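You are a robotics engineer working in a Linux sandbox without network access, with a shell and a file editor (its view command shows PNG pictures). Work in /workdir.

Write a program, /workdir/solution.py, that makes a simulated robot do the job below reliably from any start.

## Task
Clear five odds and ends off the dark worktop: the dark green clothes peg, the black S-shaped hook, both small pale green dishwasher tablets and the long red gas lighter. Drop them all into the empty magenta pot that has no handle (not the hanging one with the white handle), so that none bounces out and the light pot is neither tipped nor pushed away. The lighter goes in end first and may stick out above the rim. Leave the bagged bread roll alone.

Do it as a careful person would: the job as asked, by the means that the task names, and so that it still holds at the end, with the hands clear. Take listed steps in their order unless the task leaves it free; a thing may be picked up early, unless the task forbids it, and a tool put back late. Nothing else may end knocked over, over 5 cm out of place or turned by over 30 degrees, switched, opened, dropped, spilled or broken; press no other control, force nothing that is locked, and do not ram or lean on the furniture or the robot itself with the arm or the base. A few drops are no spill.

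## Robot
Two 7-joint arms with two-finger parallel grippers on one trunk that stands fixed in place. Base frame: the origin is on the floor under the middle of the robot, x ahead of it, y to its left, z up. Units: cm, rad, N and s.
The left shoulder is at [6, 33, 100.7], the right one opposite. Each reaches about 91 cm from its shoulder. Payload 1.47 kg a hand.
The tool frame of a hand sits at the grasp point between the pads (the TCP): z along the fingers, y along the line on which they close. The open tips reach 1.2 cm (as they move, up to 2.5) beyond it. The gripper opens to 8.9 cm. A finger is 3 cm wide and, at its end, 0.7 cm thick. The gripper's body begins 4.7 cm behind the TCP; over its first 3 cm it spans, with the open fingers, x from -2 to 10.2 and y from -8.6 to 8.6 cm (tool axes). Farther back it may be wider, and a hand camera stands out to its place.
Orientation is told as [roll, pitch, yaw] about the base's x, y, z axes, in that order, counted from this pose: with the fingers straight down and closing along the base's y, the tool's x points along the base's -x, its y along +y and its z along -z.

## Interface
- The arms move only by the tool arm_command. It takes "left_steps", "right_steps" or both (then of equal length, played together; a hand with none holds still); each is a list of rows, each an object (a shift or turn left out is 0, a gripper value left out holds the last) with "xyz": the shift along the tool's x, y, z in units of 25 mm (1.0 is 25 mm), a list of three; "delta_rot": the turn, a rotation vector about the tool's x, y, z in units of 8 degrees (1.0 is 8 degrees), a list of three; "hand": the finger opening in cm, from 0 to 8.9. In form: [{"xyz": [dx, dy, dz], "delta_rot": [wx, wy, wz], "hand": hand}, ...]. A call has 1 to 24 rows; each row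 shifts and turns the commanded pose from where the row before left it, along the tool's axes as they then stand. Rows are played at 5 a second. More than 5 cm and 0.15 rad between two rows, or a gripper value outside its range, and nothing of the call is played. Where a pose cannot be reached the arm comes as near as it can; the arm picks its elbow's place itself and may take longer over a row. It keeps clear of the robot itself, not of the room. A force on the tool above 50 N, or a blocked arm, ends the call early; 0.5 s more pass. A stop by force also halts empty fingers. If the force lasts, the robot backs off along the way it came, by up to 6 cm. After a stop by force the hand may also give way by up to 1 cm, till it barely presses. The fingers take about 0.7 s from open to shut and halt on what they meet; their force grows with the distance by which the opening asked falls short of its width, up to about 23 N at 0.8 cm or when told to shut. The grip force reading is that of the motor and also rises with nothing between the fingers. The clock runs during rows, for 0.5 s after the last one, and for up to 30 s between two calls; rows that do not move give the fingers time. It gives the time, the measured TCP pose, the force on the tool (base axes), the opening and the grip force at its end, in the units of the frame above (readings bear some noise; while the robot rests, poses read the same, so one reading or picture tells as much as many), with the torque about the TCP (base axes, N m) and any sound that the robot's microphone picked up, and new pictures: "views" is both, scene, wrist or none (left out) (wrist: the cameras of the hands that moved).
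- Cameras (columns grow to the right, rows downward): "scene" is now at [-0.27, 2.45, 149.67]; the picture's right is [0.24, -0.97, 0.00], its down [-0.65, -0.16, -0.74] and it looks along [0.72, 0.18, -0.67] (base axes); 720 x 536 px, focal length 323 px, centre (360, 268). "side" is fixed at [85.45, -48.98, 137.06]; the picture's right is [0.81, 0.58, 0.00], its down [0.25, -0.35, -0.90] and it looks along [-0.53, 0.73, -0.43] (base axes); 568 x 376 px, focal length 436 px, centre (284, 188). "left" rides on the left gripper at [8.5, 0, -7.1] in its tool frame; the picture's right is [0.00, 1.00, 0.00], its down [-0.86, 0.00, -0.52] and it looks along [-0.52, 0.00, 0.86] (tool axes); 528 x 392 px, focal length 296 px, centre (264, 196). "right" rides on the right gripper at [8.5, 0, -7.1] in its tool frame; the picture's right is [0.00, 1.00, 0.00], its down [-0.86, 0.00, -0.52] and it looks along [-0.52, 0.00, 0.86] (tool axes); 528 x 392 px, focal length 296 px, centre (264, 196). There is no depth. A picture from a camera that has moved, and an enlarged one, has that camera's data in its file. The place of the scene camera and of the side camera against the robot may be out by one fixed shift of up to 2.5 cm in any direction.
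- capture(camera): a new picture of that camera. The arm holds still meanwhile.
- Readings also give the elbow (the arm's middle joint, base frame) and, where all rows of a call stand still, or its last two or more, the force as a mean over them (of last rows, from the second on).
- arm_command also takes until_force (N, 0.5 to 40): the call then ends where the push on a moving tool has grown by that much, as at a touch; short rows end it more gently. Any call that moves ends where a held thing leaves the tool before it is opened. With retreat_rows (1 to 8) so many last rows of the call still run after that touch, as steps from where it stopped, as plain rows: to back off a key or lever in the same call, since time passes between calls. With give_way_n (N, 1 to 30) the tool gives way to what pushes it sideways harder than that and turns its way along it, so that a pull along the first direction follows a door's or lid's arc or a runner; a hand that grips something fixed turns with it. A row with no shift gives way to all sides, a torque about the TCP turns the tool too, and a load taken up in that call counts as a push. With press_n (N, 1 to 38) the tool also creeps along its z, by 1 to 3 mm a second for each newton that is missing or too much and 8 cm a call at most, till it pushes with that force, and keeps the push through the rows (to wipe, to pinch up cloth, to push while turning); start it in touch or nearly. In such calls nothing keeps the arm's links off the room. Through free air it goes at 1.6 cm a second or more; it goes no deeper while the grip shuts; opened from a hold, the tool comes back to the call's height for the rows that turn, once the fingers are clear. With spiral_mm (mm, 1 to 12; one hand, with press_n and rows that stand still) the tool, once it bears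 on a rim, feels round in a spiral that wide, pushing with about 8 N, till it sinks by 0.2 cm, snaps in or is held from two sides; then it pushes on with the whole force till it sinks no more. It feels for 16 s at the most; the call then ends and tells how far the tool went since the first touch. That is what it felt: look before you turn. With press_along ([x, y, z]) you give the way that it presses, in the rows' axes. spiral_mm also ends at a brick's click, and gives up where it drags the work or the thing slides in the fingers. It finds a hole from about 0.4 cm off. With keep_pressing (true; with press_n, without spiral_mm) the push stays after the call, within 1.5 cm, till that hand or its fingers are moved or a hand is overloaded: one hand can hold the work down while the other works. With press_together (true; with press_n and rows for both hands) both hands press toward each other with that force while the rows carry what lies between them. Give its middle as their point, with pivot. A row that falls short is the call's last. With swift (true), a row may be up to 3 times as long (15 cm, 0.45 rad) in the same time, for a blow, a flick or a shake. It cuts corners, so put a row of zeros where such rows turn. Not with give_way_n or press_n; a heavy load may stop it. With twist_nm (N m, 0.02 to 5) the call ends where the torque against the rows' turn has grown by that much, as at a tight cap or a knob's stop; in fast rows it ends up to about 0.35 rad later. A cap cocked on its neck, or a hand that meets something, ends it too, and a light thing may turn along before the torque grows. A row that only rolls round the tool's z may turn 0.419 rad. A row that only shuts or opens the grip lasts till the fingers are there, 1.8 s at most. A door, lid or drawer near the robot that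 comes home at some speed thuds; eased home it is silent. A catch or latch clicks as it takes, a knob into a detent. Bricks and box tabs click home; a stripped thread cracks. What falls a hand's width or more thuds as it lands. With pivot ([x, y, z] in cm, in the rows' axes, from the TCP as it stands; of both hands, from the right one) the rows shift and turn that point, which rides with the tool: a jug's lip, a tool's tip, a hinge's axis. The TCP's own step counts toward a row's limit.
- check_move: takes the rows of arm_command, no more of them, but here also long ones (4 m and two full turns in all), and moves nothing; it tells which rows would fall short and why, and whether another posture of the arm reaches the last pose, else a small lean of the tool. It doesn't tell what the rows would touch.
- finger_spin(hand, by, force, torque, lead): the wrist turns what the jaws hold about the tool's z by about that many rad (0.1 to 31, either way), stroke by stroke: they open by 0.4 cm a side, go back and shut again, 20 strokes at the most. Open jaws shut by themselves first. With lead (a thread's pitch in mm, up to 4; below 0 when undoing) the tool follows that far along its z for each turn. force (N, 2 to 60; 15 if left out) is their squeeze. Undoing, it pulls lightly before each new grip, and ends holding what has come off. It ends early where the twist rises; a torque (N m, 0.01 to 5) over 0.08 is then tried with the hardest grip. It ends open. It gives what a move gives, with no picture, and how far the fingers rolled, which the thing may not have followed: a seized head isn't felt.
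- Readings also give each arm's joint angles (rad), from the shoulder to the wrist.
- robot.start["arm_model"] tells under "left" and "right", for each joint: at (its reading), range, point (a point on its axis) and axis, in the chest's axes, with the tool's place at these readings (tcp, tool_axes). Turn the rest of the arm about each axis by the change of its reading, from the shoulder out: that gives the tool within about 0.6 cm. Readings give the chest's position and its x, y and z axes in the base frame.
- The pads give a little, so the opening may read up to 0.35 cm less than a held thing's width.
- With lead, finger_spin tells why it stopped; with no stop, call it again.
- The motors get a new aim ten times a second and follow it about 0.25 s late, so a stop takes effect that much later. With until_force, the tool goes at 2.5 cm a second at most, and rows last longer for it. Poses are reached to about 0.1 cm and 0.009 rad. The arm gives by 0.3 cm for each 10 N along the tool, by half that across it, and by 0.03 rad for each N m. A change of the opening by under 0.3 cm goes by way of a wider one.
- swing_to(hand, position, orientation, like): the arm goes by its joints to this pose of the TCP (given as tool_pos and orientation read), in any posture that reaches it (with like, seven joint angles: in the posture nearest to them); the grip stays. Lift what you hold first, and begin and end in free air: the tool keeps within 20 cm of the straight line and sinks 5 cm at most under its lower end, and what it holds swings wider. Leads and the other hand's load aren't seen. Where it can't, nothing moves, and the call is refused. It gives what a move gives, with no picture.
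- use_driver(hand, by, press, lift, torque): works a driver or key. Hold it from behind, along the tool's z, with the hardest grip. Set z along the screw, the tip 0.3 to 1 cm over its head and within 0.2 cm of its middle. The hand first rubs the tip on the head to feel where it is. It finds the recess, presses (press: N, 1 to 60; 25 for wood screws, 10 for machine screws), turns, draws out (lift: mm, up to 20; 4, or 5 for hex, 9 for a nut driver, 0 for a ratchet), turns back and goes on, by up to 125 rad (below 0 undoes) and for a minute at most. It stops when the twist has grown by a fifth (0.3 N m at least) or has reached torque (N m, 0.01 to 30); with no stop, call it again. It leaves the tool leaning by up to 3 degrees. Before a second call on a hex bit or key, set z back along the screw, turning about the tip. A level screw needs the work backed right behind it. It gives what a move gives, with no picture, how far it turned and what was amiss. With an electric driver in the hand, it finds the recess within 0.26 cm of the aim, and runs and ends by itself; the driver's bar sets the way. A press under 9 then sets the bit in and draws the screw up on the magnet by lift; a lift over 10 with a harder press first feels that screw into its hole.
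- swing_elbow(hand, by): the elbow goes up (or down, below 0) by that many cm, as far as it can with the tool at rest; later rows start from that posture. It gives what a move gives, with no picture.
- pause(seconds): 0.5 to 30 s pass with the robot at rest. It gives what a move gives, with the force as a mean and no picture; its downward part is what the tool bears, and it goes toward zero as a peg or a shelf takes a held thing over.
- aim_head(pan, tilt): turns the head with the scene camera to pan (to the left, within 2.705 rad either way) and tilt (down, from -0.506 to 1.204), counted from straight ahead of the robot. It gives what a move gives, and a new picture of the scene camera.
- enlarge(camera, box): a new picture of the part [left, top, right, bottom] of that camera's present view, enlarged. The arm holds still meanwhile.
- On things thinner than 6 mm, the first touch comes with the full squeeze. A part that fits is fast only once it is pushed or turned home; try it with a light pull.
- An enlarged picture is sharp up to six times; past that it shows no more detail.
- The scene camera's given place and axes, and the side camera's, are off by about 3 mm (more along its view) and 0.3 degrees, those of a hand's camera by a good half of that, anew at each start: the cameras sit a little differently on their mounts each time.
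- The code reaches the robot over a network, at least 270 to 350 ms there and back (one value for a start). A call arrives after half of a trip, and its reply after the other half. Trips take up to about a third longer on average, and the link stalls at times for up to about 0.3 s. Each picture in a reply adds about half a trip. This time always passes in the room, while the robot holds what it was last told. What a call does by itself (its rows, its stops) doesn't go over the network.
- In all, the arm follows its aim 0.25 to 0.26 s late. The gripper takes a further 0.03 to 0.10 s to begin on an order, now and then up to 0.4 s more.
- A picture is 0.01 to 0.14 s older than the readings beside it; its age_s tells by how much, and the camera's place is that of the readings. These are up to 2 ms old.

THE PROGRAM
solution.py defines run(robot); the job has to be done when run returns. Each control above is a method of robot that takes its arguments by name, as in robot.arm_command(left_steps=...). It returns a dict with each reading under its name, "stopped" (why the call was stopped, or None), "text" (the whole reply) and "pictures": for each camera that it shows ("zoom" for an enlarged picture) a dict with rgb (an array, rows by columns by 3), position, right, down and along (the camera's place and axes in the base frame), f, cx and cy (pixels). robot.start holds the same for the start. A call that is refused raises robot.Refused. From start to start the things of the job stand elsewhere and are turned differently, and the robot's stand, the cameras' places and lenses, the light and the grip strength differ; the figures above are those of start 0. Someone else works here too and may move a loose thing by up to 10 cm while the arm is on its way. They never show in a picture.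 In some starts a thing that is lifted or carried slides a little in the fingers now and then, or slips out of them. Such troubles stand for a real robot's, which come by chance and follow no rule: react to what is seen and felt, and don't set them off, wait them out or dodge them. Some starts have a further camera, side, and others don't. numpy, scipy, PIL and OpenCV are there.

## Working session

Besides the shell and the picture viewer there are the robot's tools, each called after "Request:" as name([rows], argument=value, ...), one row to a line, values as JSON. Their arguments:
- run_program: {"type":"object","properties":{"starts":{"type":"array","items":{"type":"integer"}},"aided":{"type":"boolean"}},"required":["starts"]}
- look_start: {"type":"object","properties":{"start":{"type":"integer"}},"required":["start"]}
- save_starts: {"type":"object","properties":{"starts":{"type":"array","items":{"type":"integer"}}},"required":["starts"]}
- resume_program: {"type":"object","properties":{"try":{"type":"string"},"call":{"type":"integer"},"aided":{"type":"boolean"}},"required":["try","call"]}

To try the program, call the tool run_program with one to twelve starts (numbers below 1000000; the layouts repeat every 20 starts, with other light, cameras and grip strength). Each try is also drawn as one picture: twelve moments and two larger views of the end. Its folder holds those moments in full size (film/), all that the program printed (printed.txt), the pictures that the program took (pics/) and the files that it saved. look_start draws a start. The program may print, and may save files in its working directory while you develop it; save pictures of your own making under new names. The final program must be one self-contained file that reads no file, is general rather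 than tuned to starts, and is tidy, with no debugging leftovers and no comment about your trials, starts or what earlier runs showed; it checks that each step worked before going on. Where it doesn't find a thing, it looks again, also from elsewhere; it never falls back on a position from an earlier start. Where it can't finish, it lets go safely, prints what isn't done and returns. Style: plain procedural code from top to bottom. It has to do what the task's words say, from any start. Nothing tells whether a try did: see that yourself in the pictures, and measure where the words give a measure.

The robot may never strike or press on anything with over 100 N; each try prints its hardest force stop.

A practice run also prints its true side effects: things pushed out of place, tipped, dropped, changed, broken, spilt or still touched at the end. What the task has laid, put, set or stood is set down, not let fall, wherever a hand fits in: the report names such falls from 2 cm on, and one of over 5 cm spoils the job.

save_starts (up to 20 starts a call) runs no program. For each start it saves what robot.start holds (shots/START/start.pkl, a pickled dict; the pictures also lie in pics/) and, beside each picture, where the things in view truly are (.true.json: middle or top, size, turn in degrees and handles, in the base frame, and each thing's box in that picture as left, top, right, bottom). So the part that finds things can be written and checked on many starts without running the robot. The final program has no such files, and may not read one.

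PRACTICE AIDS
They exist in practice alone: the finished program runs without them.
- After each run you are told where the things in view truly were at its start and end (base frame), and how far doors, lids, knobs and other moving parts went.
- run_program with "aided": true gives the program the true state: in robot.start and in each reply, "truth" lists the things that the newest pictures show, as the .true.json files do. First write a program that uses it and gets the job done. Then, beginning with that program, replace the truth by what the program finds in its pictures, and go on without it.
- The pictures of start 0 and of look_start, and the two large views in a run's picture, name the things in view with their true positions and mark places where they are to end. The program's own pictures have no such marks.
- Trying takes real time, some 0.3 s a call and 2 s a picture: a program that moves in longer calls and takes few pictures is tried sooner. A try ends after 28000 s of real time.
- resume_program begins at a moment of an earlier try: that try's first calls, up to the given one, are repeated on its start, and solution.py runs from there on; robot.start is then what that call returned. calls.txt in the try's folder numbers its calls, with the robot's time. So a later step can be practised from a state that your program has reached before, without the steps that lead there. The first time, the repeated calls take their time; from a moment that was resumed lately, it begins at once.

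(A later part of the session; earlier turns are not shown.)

Request:
run_program(starts=[104,105,106,107,108,109,110,111,112,113])

```text
start 104: the program ran to its end; ended at 350 s after 153 calls; force stops 0; side effects: none; picture: runs/025_start104/film.png
truly, at the start (base frame, cm): green peg middle [50.3, 16.3, 87.2], turned -58.0 degrees; magenta pot middle [61.9, 2.7, 92.3], turned 142.0 degrees; dishwasher tablet middle [56.6, 13.9, 87.2], turned 77.0 degrees; black S-hook middle [48.9, 0.2, 87.4], turned 1.0 degrees; dishwasher tablet middle [49.1, -11.8, 87.2], turned -160.0 degrees; red gas lighter middle [68.9, -10.3, 96.5], turned 143.0 degrees; terracotta mug middle [64.7, 21.0, 108.5], turned -2.0 degrees; wooden paddle board middle [58.2, 32.5, 103.2], turned -90.0 degrees; thin wooden board middle [60.4, 37.3, 101.8], turned -90.0 degrees; peg's jaw middle [50.4, 16.1, 88.0], turned to -0.0 degrees (shut 0.0, open 30.0); steel plate middle [67.9, 41.8, 117.9], turned -128.0 degrees; small steel bowl middle [72.5, 31.3, 114.7], turned -90.0 degrees; bread roll in a bag middle [50.8, 38.2, 88.8]; black and white mug middle [67.0, 32.2, 98.1], turned -102.0 degrees
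truly, at the end (base frame, cm): green peg middle [62.6, 1.8, 87.6], turned -127.0 degrees; magenta pot middle [61.7, 2.5, 92.3], turned 140.0 degrees; dishwasher tablet middle [60.8, 4.4, 89.3], turned 115.0 degrees; black S-hook middle [60.4, 1.0, 88.9], turned 27.0 degrees; dishwasher tablet middle [60.9, 3.9, 88.0], turned -75.0 degrees; red gas lighter middle [60.1, 3.9, 95.5], turned -124.0 degrees; wooden paddle board middle [58.2, 32.5, 103.2], turned -90.0 degrees; bread roll in a bag middle [50.8, 38.2, 88.8]; thin wooden board middle [60.4, 37.3, 101.8], turned -90.0 degrees; peg's jaw middle [62.5, 1.7, 88.4], turned to -0.0 degrees (shut 0.0, open 30.0); terracotta mug middle [64.7, 21.0, 108.5], turned -2.0 degrees; dishwasher program dial middle [42.9, 34.0, 73.5], turned to 0.0 degrees (shut 0.0, open 180.0); black and white mug middle [67.0, 32.2, 98.1], turned -102.0 degrees; dishwasher start button middle [43.5, -5.8, 73.0], slid to -0.0 (shut 0.0, open 0.3); steel plate middle [67.9, 41.8, 117.9], turned -128.0 degrees; washing-up liquid middle [76.6, 7.4, 98.8], turned -24.0 degrees
truly, parts that move: peg's jaw turns from 0 (shut) to 30 (open) degrees: -0 at the start, -0 to -0 on the way, -0 at the end; dishwasher program dial turns from 0 (shut) to 180 (open) degrees: 0 at the start, 0 to 0 on the way, 0 at the end; dishwasher power button slides from 0 (shut) to 3 (open) mm: -0 at the start, -0 to -0 on the way, -0 at the end; dishwasher start button slides from 0 (shut) to 3 (open) mm: -0 at the start, -0 to -0 on the way, -0 at the end; tap spout turns from 0 (shut) to 22 (open) degrees: 0 at the start, 0 to 0 on the way, 0 at the end; lighter's button slides from 0 (shut) to 3 (open) mm: -0 at the start, -0 to -0 on the way, -0 at the end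; tap knob turns from 0 (shut) to 85 (open) degrees: 0 at the start, 0 to 0 on the way, 0 at the end
Done: all five things are in the pot.

start 105: the program ran to its end; ended at 281 s after 139 calls; force stops 0; side effects: none; picture: runs/025_start105/film.png
truly, at the start (base frame, cm): green peg middle [59.6, 15.5, 87.2], turned -113.0 degrees; magenta pot middle [68.0, 9.0, 92.3], turned -90.0 degrees; dishwasher tablet middle [52.8, 20.1, 87.2], turned 46.0 degrees; black S-hook middle [53.9, 5.2, 87.4], turned 1.0 degrees; dishwasher tablet middle [62.3, -5.2, 87.2], turned 86.0 degrees; red gas lighter middle [79.6, 0.2, 96.5], turned -75.0 degrees; terracotta mug middle [69.7, 26.0, 108.5], turned -2.0 degrees; wooden paddle board middle [63.2, 37.5, 103.2], turned -90.0 degrees
truly, at the end (base frame, cm): green peg middle [67.5, 10.3, 87.7], turned -144.0 degrees; magenta pot middle [68.0, 9.0, 92.3], turned -90.0 degrees; dishwasher tablet middle [67.2, 10.6, 90.1], turned 34.0 degrees; black S-hook middle [67.1, 8.2, 88.2], turned -127.0 degrees; dishwasher tablet middle [68.3, 9.1, 88.4], turned 131.0 degrees; red gas lighter middle [66.5, 7.5, 95.6], turned -51.0 degrees; lighter's button middle [65.8, 7.2, 94.3], slid to -0.0 (shut 0.0, open 0.3); peg's jaw middle [67.3, 10.3, 88.4], turned to -0.0 degrees (shut 0.0, open 30.0); wooden paddle board middle [63.2, 37.5, 103.2], turned -90.0 degrees; bread roll in a bag middle [55.7, 43.2, 88.8]; thin wooden board middle [65.4, 42.3, 101.8], turned -90.0 degrees; dishwasher start button middle [48.5, -0.8, 73.0], slid to -0.0 (shut 0.0, open 0.3); terracotta mug middle [69.7, 26.0, 108.5], turned -2.0 degrees; dishwasher program dial middle [47.9, 39.0, 73.5], turned to 0.0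 degrees (shut 0.0, open 180.0); washing-up liquid middle [81.6, 12.4, 98.8], turned -24.0 degrees; tap spout middle [90.3, -19.2, 96.2], turned to 0.0 degrees (shut 0.0, open 22.0)
truly, parts that move: peg's jaw turns from 0 (shut) to 30 (open) degrees: -0 at the start, -0 to -0 on the way, -0 at the end; dishwasher program dial turns from 0 (shut) to 180 (open) degrees: 0 at the start, 0 to 0 on the way, 0 at the end; lighter's button slides from 0 (shut) to 3 (open) mm: -0 at the start, -0 to -0 on the way, -0 at the end; dishwasher start button slides from 0 (shut) to 3 (open) mm: -0 at the start, -0 to -0 on the way, -0 at the end; tap spout turns from 0 (shut) to 22 (open) degrees: 0 at the start, 0 to 0 on the way, 0 at the end
Done: all five things are in the pot.

start 106: the program ran to its end; ended at 291 s after 135 calls; force stops 0; side effects: none; picture: runs/025_start106/film.png
truly, at the start (base frame, cm): green peg middle [70.8, 14.8, 87.2], turned -175.0 degrees; magenta pot middle [70.5, 3.4, 92.3], turned -161.0 degrees; dishwasher tablet middle [57.9, 7.3, 87.2], turned 110.0 degrees; black S-hook middle [58.9, 0.2, 87.4], turned 1.0 degrees; dishwasher tablet middle [66.2, -11.5, 87.2], turned -44.0 degrees; red gas lighter middle [78.0, -6.8, 96.5], turned 70.0 degrees; wooden paddle board middle [68.2, 32.5, 103.2], turned -90.0 degrees; terracotta mug middle [74.7, 21.0, 108.5], turned -2.0 degrees; thin wooden board middle [70.4, 37.3, 101.8], turned -90.0 degrees
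truly, at the end (base frame, cm): green peg middle [69.9, 3.6, 87.5], turned 180.0 degrees; magenta pot middle [70.5, 3.4, 92.3], turned -161.0 degrees; dishwasher tablet middle [72.3, 4.6, 89.4], turned 46.0 degrees; black S-hook middle [69.6, 3.1, 88.5], turned 15.0 degrees; dishwasher tablet middle [69.3, 3.6, 88.9], turned -15.0 degrees; red gas lighter middle [68.4, 3.1, 95.7], turned 107.0 degrees; lighter's button middle [69.9, 3.1, 95.7], slid to -0.0 (shut 0.0, open 0.3); peg's jaw middle [69.7, 4.4, 87.5], turned to -0.0 degrees (shut 0.0, open 30.0); bread roll in a bag middle [60.8, 38.2, 88.8]; dishwasher start button middle [53.5, -5.8, 73.0], slid to -0.0 (shut 0.0, open 0.3); wooden paddle board middle [68.2, 32.5, 103.2], turned -90.0 degrees; terracotta mug middle [74.7, 21.0, 108.5], turned -2.0 degrees; washing-up liquid middle [86.6, 7.4, 98.8], turned -24.0 degrees; thin wooden board middle [70.4, 37.3, 101.8], turned -90.0 degrees; tap spout middle [95.3, -24.3, 96.2], turned to 0.0 degrees (shut 0.0, open 22.0); dishwasher program dial middle [52.9, 34.0, 73.5], turned to 0.0 degrees (shut 0.0, open 180.0)
truly, parts that move: peg's jaw turns from 0 (shut) to 30 (open) degrees: -0 at the start, -0 to -0 on the way, -0 at the end; dishwasher program dial turns from 0 (shut) to 180 (open) degrees: 0 at the start, 0 to 0 on the way, 0 at the end; lighter's button slides from 0 (shut) to 3 (open) mm: -0 at the start, -0 to -0 on the way, -0 at the end; dishwasher start button slides from 0 (shut) to 3 (open) mm: -0 at the start, -0 to -0 on the way, -0 at the end; tap spout turns from 0 (shut) to 22 (open) degrees: 0 at the start, 0 to 0 on the way, 0 at the end; tap knob turns from 0 (shut) to 85 (open) degrees: 0 at the start, 0 to 0 on the way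, 0 at the end; water stop cock turns from 0 (shut) to 90 (open) degrees: 90 at the start, 90 to 90 on the way, 90 at the end
Done: all five things are in the pot.

start 107: the program ran to its end; ended at 298 s after 138 calls; force stops 0; side effects: none; picture: runs/025_start107/film.png
truly, at the start (base frame, cm): green peg middle [64.6, -6.7, 87.2], turned 164.0 degrees; magenta pot middle [69.1, 8.7, 92.3], turned -8.0 degrees; dishwasher tablet middle [59.0, 10.3, 87.2], turned 16.0 degrees; black S-hook middle [53.9, 0.2, 87.4], turned 1.0 degrees; dishwasher tablet middle [52.0, -13.0, 87.2], turned 34.0 degrees; red gas lighter middle [73.8, -9.6, 96.5], turned -127.0 degrees; terracotta mug middle [69.7, 21.0, 108.5], turned -2.0 degrees; wooden paddle board middle [63.2, 32.5, 103.2], turned -90.0 degrees; thin wooden board middle [65.4, 37.3, 101.8], turned -90.0 degrees; bread roll in a bag middle [55.8, 38.2, 88.8]; small steel bowl middle [77.5, 31.3, 114.7], turned -90.0 degrees
truly, at the end (base frame, cm): green peg middle [69.9, 8.2, 87.5], turned 57.0 degrees; magenta pot middle [69.1, 8.7, 92.3], turned -8.0 degrees; dishwasher tablet middle [71.1, 8.4, 88.6], turned 172.0 degrees; black S-hook middle [67.9, 9.4, 88.4], turned -177.0 degrees; dishwasher tablet middle [67.6, 10.2, 88.2], turned -79.0 degrees; red gas lighter middle [68.2, 6.3, 96.9], turned -177.0 degrees; lighter's button middle [68.5, 7.5, 96.2], slid to -0.0 (shut 0.0, open 0.3); wooden paddle board middle [63.2, 32.5, 103.2], turned -90.0 degrees; bread roll in a bag middle [55.8, 38.2, 88.8]; thin wooden board middle [65.4, 37.3, 101.8], turned -90.0 degrees; peg's jaw middle [69.3, 8.7, 87.6], turned to -0.0 degrees (shut 0.0, open 30.0); dishwasher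 start button middle [48.5, -5.8, 73.0], slid to -0.0 (shut 0.0, open 0.3); terracotta mug middle [69.7, 21.0, 108.5], turned -2.0 degrees; dishwasher program dial middle [47.9, 34.0, 73.5], turned to 0.0 degrees (shut 0.0, open 180.0); washing-up liquid middle [81.6, 7.4, 98.8], turned -24.0 degrees; tap spout middle [90.3, -24.3, 96.2], turned to 0.0 degrees (shut 0.0, open 22.0)
truly, parts that move: dishwasher program dial turns from 0 (shut) to 180 (open) degrees: 0 at the start, 0 to 0 on the way, 0 at the end; dishwasher power button slides from 0 (shut) to 3 (open) mm: -0 at the start, -0 to -0 on the way, -0 at the end; lighter's button slides from 0 (shut) to 3 (open) mm: -0 at the start, -0 to -0 on the way, -0 at the end; peg's jaw turns from 0 (shut) to 30 (open) degrees: -0 at the start, -0 to -0 on the way, -0 at the end; dishwasher start button slides from 0 (shut) to 3 (open) mm: -0 at the start, -0 to -0 on the way, -0 at the end; tap spout turns from 0 (shut) to 22 (open) degrees: 0 at the start, 0 to 0 on the way, 0 at the end; tap knob turns from 0 (shut) to 85 (open) degrees: 0 at the start, 0 to 0 on the way, 0 at the end; water stop cock turns from 0 (shut) to 90 (open) degrees: 90 at the start, 90 to 90 on the way, 90 at the end
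Done: all five things are in the pot.

start 108: the program ran to its end; ended at 314 s after 145 calls; force stops 0; side effects: none; picture: runs/025_start108/film.png
truly, at the start (base frame, cm): green peg middle [60.5, 9.7, 87.2], turned 48.0 degrees; magenta pot middle [74.0, 1.6, 92.3], turned 171.0 degrees; dishwasher tablet middle [68.4, 13.6, 87.2], turned -121.0 degrees; black S-hook middle [58.9, 0.2, 87.4], turned 1.0 degrees; dishwasher tablet middle [62.2, -8.8, 87.2], turned -51.0 degrees; red gas lighter middle [69.8, -11.0, 96.5], turned -78.0 degrees; wooden paddle board middle [68.2, 32.5, 103.2], turned -90.0 degrees; terracotta mug middle [74.7, 21.0, 108.5], turned -2.0 degrees; peg's jaw middle [60.6, 9.8, 88.0], turned to -0.0 degrees (shut 0.0, open 30.0); thin wooden board middle [70.4, 37.3, 101.8], turned -90.0 degrees
truly, at the end (base frame, cm): green peg middle [73.5, 1.1, 87.6], turned 8.0 degrees; magenta pot middle [74.0, 1.6, 92.3], turned 171.0 degrees; dishwasher tablet middle [73.2, 1.3, 90.7], turned -81.0 degrees; black S-hook middle [75.3, 2.8, 88.6], turned 48.0 degrees; dishwasher tablet middle [75.2, 0.3, 88.9], turned -12.0 degrees; red gas lighter middle [72.2, 3.5, 96.9], turned -110.0 degrees; lighter's button middle [71.2, 4.3, 96.2], slid to -0.0 (shut 0.0, open 0.3); peg's jaw middle [73.7, 1.1, 88.4], turned to -0.0 degrees (shut 0.0, open 30.0); bread roll in a bag middle [60.8, 38.2, 88.8]; dishwasher start button middle [53.5, -5.8, 73.0], slid to -0.0 (shut 0.0, open 0.3); wooden paddle board middle [68.2, 32.5, 103.2], turned -90.0 degrees; terracotta mug middle [74.7, 21.0, 108.5], turned -2.0 degrees; washing-up liquid middle [86.6, 7.4, 98.8], turned -24.0 degrees; thin wooden board middle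 [70.4, 37.3, 101.8], turned -90.0 degrees; tap spout middle [95.3, -24.3, 96.2], turned to 0.0 degrees (shut 0.0, open 22.0); dishwasher program dial middle [52.9, 34.0, 73.5], turned to 0.0 degrees (shut 0.0, open 180.0)
truly, parts that move: peg's jaw turns from 0 (shut) to 30 (open) degrees: -0 at the start, -0 to -0 on the way, -0 at the end; dishwasher program dial turns from 0 (shut) to 180 (open) degrees: 0 at the start, 0 to 0 on the way, 0 at the end; lighter's button slides from 0 (shut) to 3 (open) mm: -0 at the start, -0 to -0 on the way, -0 at the end; dishwasher start button slides from 0 (shut) to 3 (open) mm: -0 at the start, -0 to -0 on the way, -0 at the end; tap spout turns from 0 (shut) to 22 (open) degrees: 0 at the start, 0 to 0 on the way, 0 at the end; tap knob turns from 0 (shut) to 85 (open) degrees: 0 at the start, 0 to 0 on the way, 0 at the end; water stop cock turns from 0 (shut) to 90 (open) degrees: 90 at the start, 90 to 90 on the way, 90 at the end
Done: all five things are in the pot.

start 109: the program ran to its end; ended at 280 s after 133 calls; force stops 0; side effects: none; picture: runs/025_start109/film.png
truly, at the start (base frame, cm): green peg middle [59.6, 15.6, 87.2], turned 16.0 degrees; magenta pot middle [64.3, 5.4, 92.3], turned 14.0 degrees; dishwasher tablet middle [52.6, 19.6, 87.2], turned -91.0 degrees; black S-hook middle [53.9, 5.2, 87.4], turned 1.0 degrees; dishwasher tablet middle [61.3, -7.2, 87.2], turned 117.0 degrees; red gas lighter middle [73.6, -1.4, 96.5], turned -109.0 degrees; terracotta mug middle [69.7, 26.0, 108.5], turned -2.0 degrees; wooden paddle board middle [63.2, 37.5, 103.2], turned -90.0 degrees; peg's jaw middle [59.8, 15.6, 88.0], turned to -0.0 degrees (shut 0.0, open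 30.0); thin wooden board middle [65.4, 42.3, 101.8], turned -90.0 degrees
truly, at the end (base frame, cm): green peg middle [64.2, 3.8, 87.6], turned -5.0 degrees; magenta pot middle [64.3, 5.4, 92.3], turned 14.0 degrees; dishwasher tablet middle [64.2, 7.1, 89.1], turned -165.0 degrees; black S-hook middle [64.9, 6.6, 87.8], turned 68.0 degrees; dishwasher tablet middle [65.0, 5.6, 88.3], turned 71.0 degrees; red gas lighter middle [65.6, 7.3, 95.7], turned -36.0 degrees; lighter's button middle [64.4, 6.4, 95.8], slid to -0.0 (shut 0.0, open 0.3); peg's jaw middle [64.4, 3.7, 88.4], turned to -0.0 degrees (shut 0.0, open 30.0); wooden paddle board middle [63.2, 37.5, 103.2], turned -90.0 degrees; bread roll in a bag middle [55.8, 43.2, 88.8]; thin wooden board middle [65.4, 42.3, 101.8], turned -90.0 degrees; dishwasher start button middle [48.5, -0.8, 73.0], slid to -0.0 (shut 0.0, open 0.3); terracotta mug middle [69.7, 26.0, 108.5], turned -2.0 degrees; dishwasher program dial middle [47.9, 39.0, 73.5], turned to 0.0 degrees (shut 0.0, open 180.0); washing-up liquid middle [81.6, 12.4, 98.8], turned -24.0 degrees; tap spout middle [90.3, -19.3, 96.2], turned to 0.0 degrees (shut 0.0, open 22.0)
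truly, parts that move: peg's jaw turns from 0 (shut) to 30 (open) degrees: -0 at the start, -0 to -0 on the way, -0 at the end; dishwasher program dial turns from 0 (shut) to 180 (open) degrees: 0 at the start, 0 to 0 on the way, 0 at the end; lighter's button slides from 0 (shut) to 3 (open) mm: -0 at the start, -0 to -0 on the way, -0 at the end; dishwasher start button slides from 0 (shut) to 3 (open) mm: -0 at the start, -0 to -0 on the way, -0 at the end; tap spout turns from 0 (shut) to 22 (open) degrees: 0 at the start, 0 to 0 on the way, 0 at the end; tap knob turns from 0 (shut) to 85 (open) degrees: 0 at the start, 0 to 0 on the way, 0 at the end
Done: all five things are in the pot.

start 110: the program ran to its end; ended at 283 s after 134 calls; force stops 0; side effects: none; picture: runs/025_start110/film.png
truly, at the start (base frame, cm): green peg middle [54.4, 10.9, 87.2], turned 67.0 degrees; magenta pot middle [68.0, 8.1, 92.3], turned -115.0 degrees; dishwasher tablet middle [55.0, 17.0, 87.2], turned -90.0 degrees; black S-hook middle [53.9, 0.2, 87.4], turned 1.0 degrees; dishwasher tablet middle [63.1, -7.7, 87.2], turned -37.0 degrees; red gas lighter middle [75.7, -7.3, 96.5], turned -177.0 degrees; terracotta mug middle [69.7, 21.0, 108.5], turned -2.0 degrees; wooden paddle board middle [63.2, 32.5, 103.2], turned -90.0 degrees; peg's jaw middle [54.5, 11.1, 88.0], turned to -0.0 degrees (shut 0.0, open 30.0); thin wooden board middle [65.4, 37.3, 101.8], turned -90.0 degrees
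truly, at the end (base frame, cm): green peg middle [67.5, 7.9, 87.6], turned 36.0 degrees; magenta pot middle [68.0, 8.1, 92.3], turned -115.0 degrees; dishwasher tablet middle [69.1, 6.6, 88.2], turned 126.0 degrees; black S-hook middle [68.9, 9.8, 88.8], turned 65.0 degrees; dishwasher tablet middle [67.4, 9.9, 88.8], turned -44.0 degrees; red gas lighter middle [68.9, 6.0, 95.8], turned -163.0 degrees; wooden paddle board middle [63.2, 32.5, 103.2], turned -90.0 degrees; bread roll in a bag middle [55.8, 38.2, 88.8]; peg's jaw middle [67.6, 8.0, 88.4], turned to -0.0 degrees (shut 0.0, open 30.0); thin wooden board middle [65.4, 37.3, 101.8], turned -90.0 degrees; dishwasher start button middle [48.5, -5.8, 73.0], slid to -0.0 (shut 0.0, open 0.3); terracotta mug middle [69.7, 21.0, 108.5], turned -2.0 degrees; dishwasher program dial middle [47.9, 34.0, 73.5], turned to 0.0 degrees (shut 0.0, open 180.0); washing-up liquid middle [81.6, 7.4, 98.8], turned -24.0 degrees; tap spout middle [90.3, -24.3, 96.2], turned to 0.0 degrees (shut 0.0, open 22.0); black and white mug middle [72.0, 32.2, 98.1], turned -102.0 degrees
truly, parts that move: peg's jaw turns from 0 (shut) to 30 (open) degrees: -0 at the start, -0 to -0 on the way, -0 at the end; dishwasher program dial turns from 0 (shut) to 180 (open) degrees: 0 at the start, 0 to 0 on the way, 0 at the end; dishwasher power button slides from 0 (shut) to 3 (open) mm: -0 at the start, -0 to -0 on the way, -0 at the end; lighter's button slides from 0 (shut) to 3 (open) mm: -0 at the start, -0 to -0 on the way, -0 at the end; dishwasher start button slides from 0 (shut) to 3 (open) mm: -0 at the start, -0 to -0 on the way, -0 at the end; tap spout turns from 0 (shut) to 22 (open) degrees: 0 at the start, 0 to 0 on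 the way, 0 at the end
Done: all five things are in the pot.

start 111: the program ran to its end; ended at 278 s after 136 calls; force stops 0; side effects: none; picture: runs/025_start111/film.png
truly, at the start (base frame, cm): green peg middle [69.7, 13.5, 87.2], turned -13.0 degrees; magenta pot middle [73.1, 0.6, 92.3], turned 40.0 degrees; dishwasher tablet middle [60.0, 17.0, 87.2], turned -90.0 degrees; black S-hook middle [58.9, 0.2, 87.4], turned 1.0 degrees; dishwasher tablet middle [59.1, 10.1, 87.2], turned -95.0 degrees; red gas lighter middle [61.1, -12.2, 96.5], turned 75.0 degrees
truly, at the end (base frame, cm): green peg middle [73.0, -0.2, 87.5], turned -43.0 degrees; magenta pot middle [73.1, 0.6, 92.3], turned 40.0 degrees; dishwasher tablet middle [73.6, -0.1, 90.0], turned 150.0 degrees; black S-hook middle [73.8, -0.7, 88.1], turned 113.0 degrees; dishwasher tablet middle [73.1, 2.4, 88.2], turned -79.0 degrees; red gas lighter middle [73.2, -1.8, 95.7], turned 6.0 degrees; peg's jaw middle [72.6, -0.9, 87.7], turned to -0.0 degrees (shut 0.0, open 30.0); bread roll in a bag middle [60.8, 38.2, 88.8]; dishwasher start button middle [53.5, -5.8, 73.0], slid to -0.0 (shut 0.0, open 0.3); wooden paddle board middle [68.2, 32.5, 103.2], turned -90.0 degrees; terracotta mug middle [74.7, 21.0, 108.5], turned -2.0 degrees; washing-up liquid middle [86.6, 7.4, 98.8], turned -24.0 degrees; thin wooden board middle [70.4, 37.3, 101.8], turned -90.0 degrees; dishwasher program dial middle [52.9, 34.0, 73.5], turned to 0.0 degrees (shut 0.0, open 180.0); tap spout middle [95.3, -24.3, 96.2], turned to 0.0 degrees (shut 0.0, open 22.0)
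truly, parts that move: peg's jaw turns from 0 (shut) to 30 (open) degrees: -0 at the start, -0 to -0 on the way, -0 at the end; dishwasher program dial turns from 0 (shut) to 180 (open) degrees: 0 at the start, 0 to 0 on the way, 0 at the end; dishwasher start button slides from 0 (shut) to 3 (open) mm: -0 at the start, -0 to -0 on the way, -0 at the end; tap spout turns from 0 (shut) to 22 (open) degrees: 0 at the start, 0 to 0 on the way, 0 at the end; lighter's button slides from 0 (shut) to 3 (open) mm: -0 at the start, -0 to -0 on the way, -0 at the end; water stop cock turns from 0 (shut) to 90 (open) degrees: 90 at the start, 90 to 90 on the way, 90 at the end
Done: all five things are in the pot.

start 112: the program ran to its end; ended at 284 s after 132 calls; force stops 0; side effects: none; picture: runs/025_start112/film.png
truly, at the start (base frame, cm): green peg middle [47.2, 11.3, 87.2], turned -52.0 degrees; magenta pot middle [63.8, 8.6, 92.3], turned -13.0 degrees; dishwasher tablet middle [54.8, 3.9, 87.2], turned -2.0 degrees; black S-hook middle [48.9, 0.2, 87.4], turned 1.0 degrees; dishwasher tablet middle [52.9, -8.7, 87.2], turned -53.0 degrees; red gas lighter middle [76.0, -9.6, 96.5], turned 62.0 degrees; terracotta mug middle [64.7, 21.0, 108.5], turned -2.0 degrees; peg's jaw middle [47.3, 11.2, 88.0], turned to -0.0 degrees (shut 0.0, open 30.0); wooden paddle board middle [58.2, 32.5, 103.2], turned -90.0 degrees
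truly, at the end (base frame, cm): green peg middle [63.9, 7.6, 87.7], turned 33.0 degrees; magenta pot middle [63.7, 8.6, 92.3], turned -13.0 degrees; dishwasher tablet middle [63.2, 10.1, 88.6], turned -106.0 degrees; black S-hook middle [64.6, 8.8, 88.1], turned -172.0 degrees; dishwasher tablet middle [65.8, 7.1, 89.6], turned -115.0 degrees; red gas lighter middle [65.5, 7.9, 95.7], turned -5.0 degrees; wooden paddle board middle [58.2, 32.5, 103.2], turned -90.0 degrees; bread roll in a bag middle [50.8, 38.2, 88.8]; thin wooden board middle [60.4, 37.3, 101.8], turned -90.0 degrees; lighter's button middle [64.7, 6.8, 95.4], slid to -0.0 (shut 0.0, open 0.3); terracotta mug middle [64.7, 21.0, 108.5], turned -2.0 degrees; peg's jaw middle [64.1, 7.6, 88.4], turned to -0.0 degrees (shut 0.0, open 30.0); dishwasher program dial middle [42.9, 34.0, 73.5], turned to 0.0 degrees (shut 0.0, open 180.0); black and white mug middle [67.0, 32.2, 98.1], turned -102.0 degrees; dishwasher start button middle [43.5, -5.8, 73.0], slid to -0.0 (shut 0.0, open 0.3); steel plate middle [67.9, 41.8, 117.9], turned -128.0 degrees
truly, parts that move: peg's jaw turns from 0 (shut) to 30 (open) degrees: -0 at the start, -0 to -0 on the way, -0 at the end; dishwasher program dial turns from 0 (shut) to 180 (open) degrees: 0 at the start, 0 to 0 on the way, 0 at the end; dishwasher power button slides from 0 (shut) to 3 (open) mm: -0 at the start, -0 to -0 on the way, -0 at the end; lighter's button slides from 0 (shut) to 3 (open) mm: -0 at the start, -0 to -0 on the way, -0 at the end; dishwasher start button slides from 0 (shut) to 3 (open) mm: -0 at the start, -0 to -0 on the way, -0 at the end; tap spout turns from 0 (shut) to 22 (open) degrees: 0 at the start, 0 to 0 on the way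, 0 at the end; tap knob turns from 0 (shut) to 85 (open) degrees: 0 at the start, 0 to 0 on the way, 0 at the end
Done: all five things are in the pot.

start 113: the program ran to its end; ended at 302 s after 136 calls; force stops 0; side effects: none; picture: runs/025_start113/film.png
truly, at the start (base frame, cm): green peg middle [62.4, -11.4, 87.2], turned 144.0 degrees; magenta pot middle [64.4, -2.2, 92.3], turned -92.0 degrees; dishwasher tablet middle [58.3, 7.5, 87.2], turned -53.0 degrees; black S-hook middle [53.9, 0.2, 87.4], turned 1.0 degrees; dishwasher tablet middle [55.2, -13.0, 87.2], turned 14.0 degrees; red gas lighter middle [74.0, -9.1, 96.5], turned -112.0 degrees; terracotta mug middle [69.7, 21.0, 108.5], turned -2.0 degrees
truly, at the end (base frame, cm): green peg middle [63.3, -1.7, 87.6], turned 52.0 degrees; magenta pot middle [64.4, -2.3, 92.3], turned -92.0 degrees; dishwasher tablet middle [65.3, -2.3, 88.6], turned 8.0 degrees; black S-hook middle [65.8, -1.7, 88.1], turned 23.0 degrees; dishwasher tablet middle [63.0, -0.7, 90.0], turned 69.0 degrees; red gas lighter middle [64.1, -0.4, 95.8], turned -85.0 degrees; lighter's button middle [62.8, -0.4, 95.1], slid to -0.0 (shut 0.0, open 0.3); peg's jaw middle [63.4, -1.6, 88.4], turned to -0.0 degrees (shut 0.0, open 30.0); wooden paddle board middle [63.2, 32.5, 103.2], turned -90.0 degrees; bread roll in a bag middle [55.8, 38.2, 88.8]; thin wooden board middle [65.4, 37.3, 101.8], turned -90.0 degrees; dishwasher start button middle [48.5, -5.8, 73.0], slid to -0.0 (shut 0.0, open 0.3); terracotta mug middle [69.7, 21.0, 108.5], turned -2.0 degrees; dishwasher program dial middle [47.9, 34.0, 73.5], turned to 0.0 degrees (shut 0.0, open 180.0); washing-up liquid middle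 [81.6, 7.4, 98.8], turned -24.0 degrees; tap spout middle [90.3, -24.3, 96.2], turned to 0.0 degrees (shut 0.0, open 22.0)
truly, parts that move: dishwasher program dial turns from 0 (shut) to 180 (open) degrees: 0 at the start, 0 to 0 on the way, 0 at the end; dishwasher power button slides from 0 (shut) to 3 (open) mm: -0 at the start, -0 to -0 on the way, -0 at the end; peg's jaw turns from 0 (shut) to 30 (open) degrees: -0 at the start, -0 to -0 on the way, -0 at the end; lighter's button slides from 0 (shut) to 3 (open) mm: -0 at the start, -0 to -0 on the way, -0 at the end; dishwasher start button slides from 0 (shut) to 3 (open) mm: -0 at the start, -0 to -0 on the way, -0 at the end; tap spout turns from 0 (shut) to 22 (open) degrees: 0 at the start, 0 to 0 on the way, 0 at the end; tap knob turns from 0 (shut) to 85 (open) degrees: 0 at the start, 0 to 0 on the way, 0 at the end; water stop cock turns from 0 (shut) to 90 (open) degrees: 90 at the start, 90 to 90 on the way, 90 at the end
Done: all five things are in the pot.
```

```bash
cd /workdir && cat > ends.py <<'EOF'
import sys,glob,cv2,numpy as np
ims=[]
for d in sorted(glob.glob('runs/%s_*'%sys.argv[1])):
    f=sorted(glob.glob(d+'/pics/*right*.png'))[-1];im=cv2.imread(f)
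    h=cv2.cvtColor(im,cv2.COLOR_BGR2HSV);m=(h[...,0]>152)&(h[...,0]<171)&(h[...,1]>150)
    y,x=[int(np.median(a)) for a in np.nonzero(m)]
    im=cv2.copyMakeBorder(im,120,120,120,120,0)[y:y+240,x:x+240].copy();cv2.putText(im,d.split('start')[1],(4,20),0,.7,(0,255,255),2);ims.append(im)
cv2.imwrite('/tmp/m.jpg',np.vstack([np.hstack(ims[:5]),np.hstack(ims[5:10])]))
EOF
python3 ends.py 025; awk '{printf "%s ", substr($4,1,1)}' runs/025_start104/calls.txt; echo; awk '{printf "%s ", substr($4,1,1)}' runs/025_start109/calls.txt
```

```text
s s c c a a c c c c a c c a a c c a a a a a a a a a c c a c c a a a a a a c c a a c c a a a a a a a a a c c a a a a a a c c a a c c a a a a a a a a a c c a a a a a a a c c a a a c c a a a a a a a a a c c a a a a a a a c c a a c c a a a c c a a a a c c a a a a a a c c a a a a a a c c a a a a p a a a c c a 
s s c c a a c c c c a c c a a c c a a a a a a a a a c c a a a a a a c c a a c c a a a a a a a a a c c a a a a a a a c c a a c c a a a a a a a a a c c a a a a a a a c c a a c c a a a a a a a a a c c a a a a a a c c a a c c a a a c c a a a a c c a a a a p a a a c c a 
```

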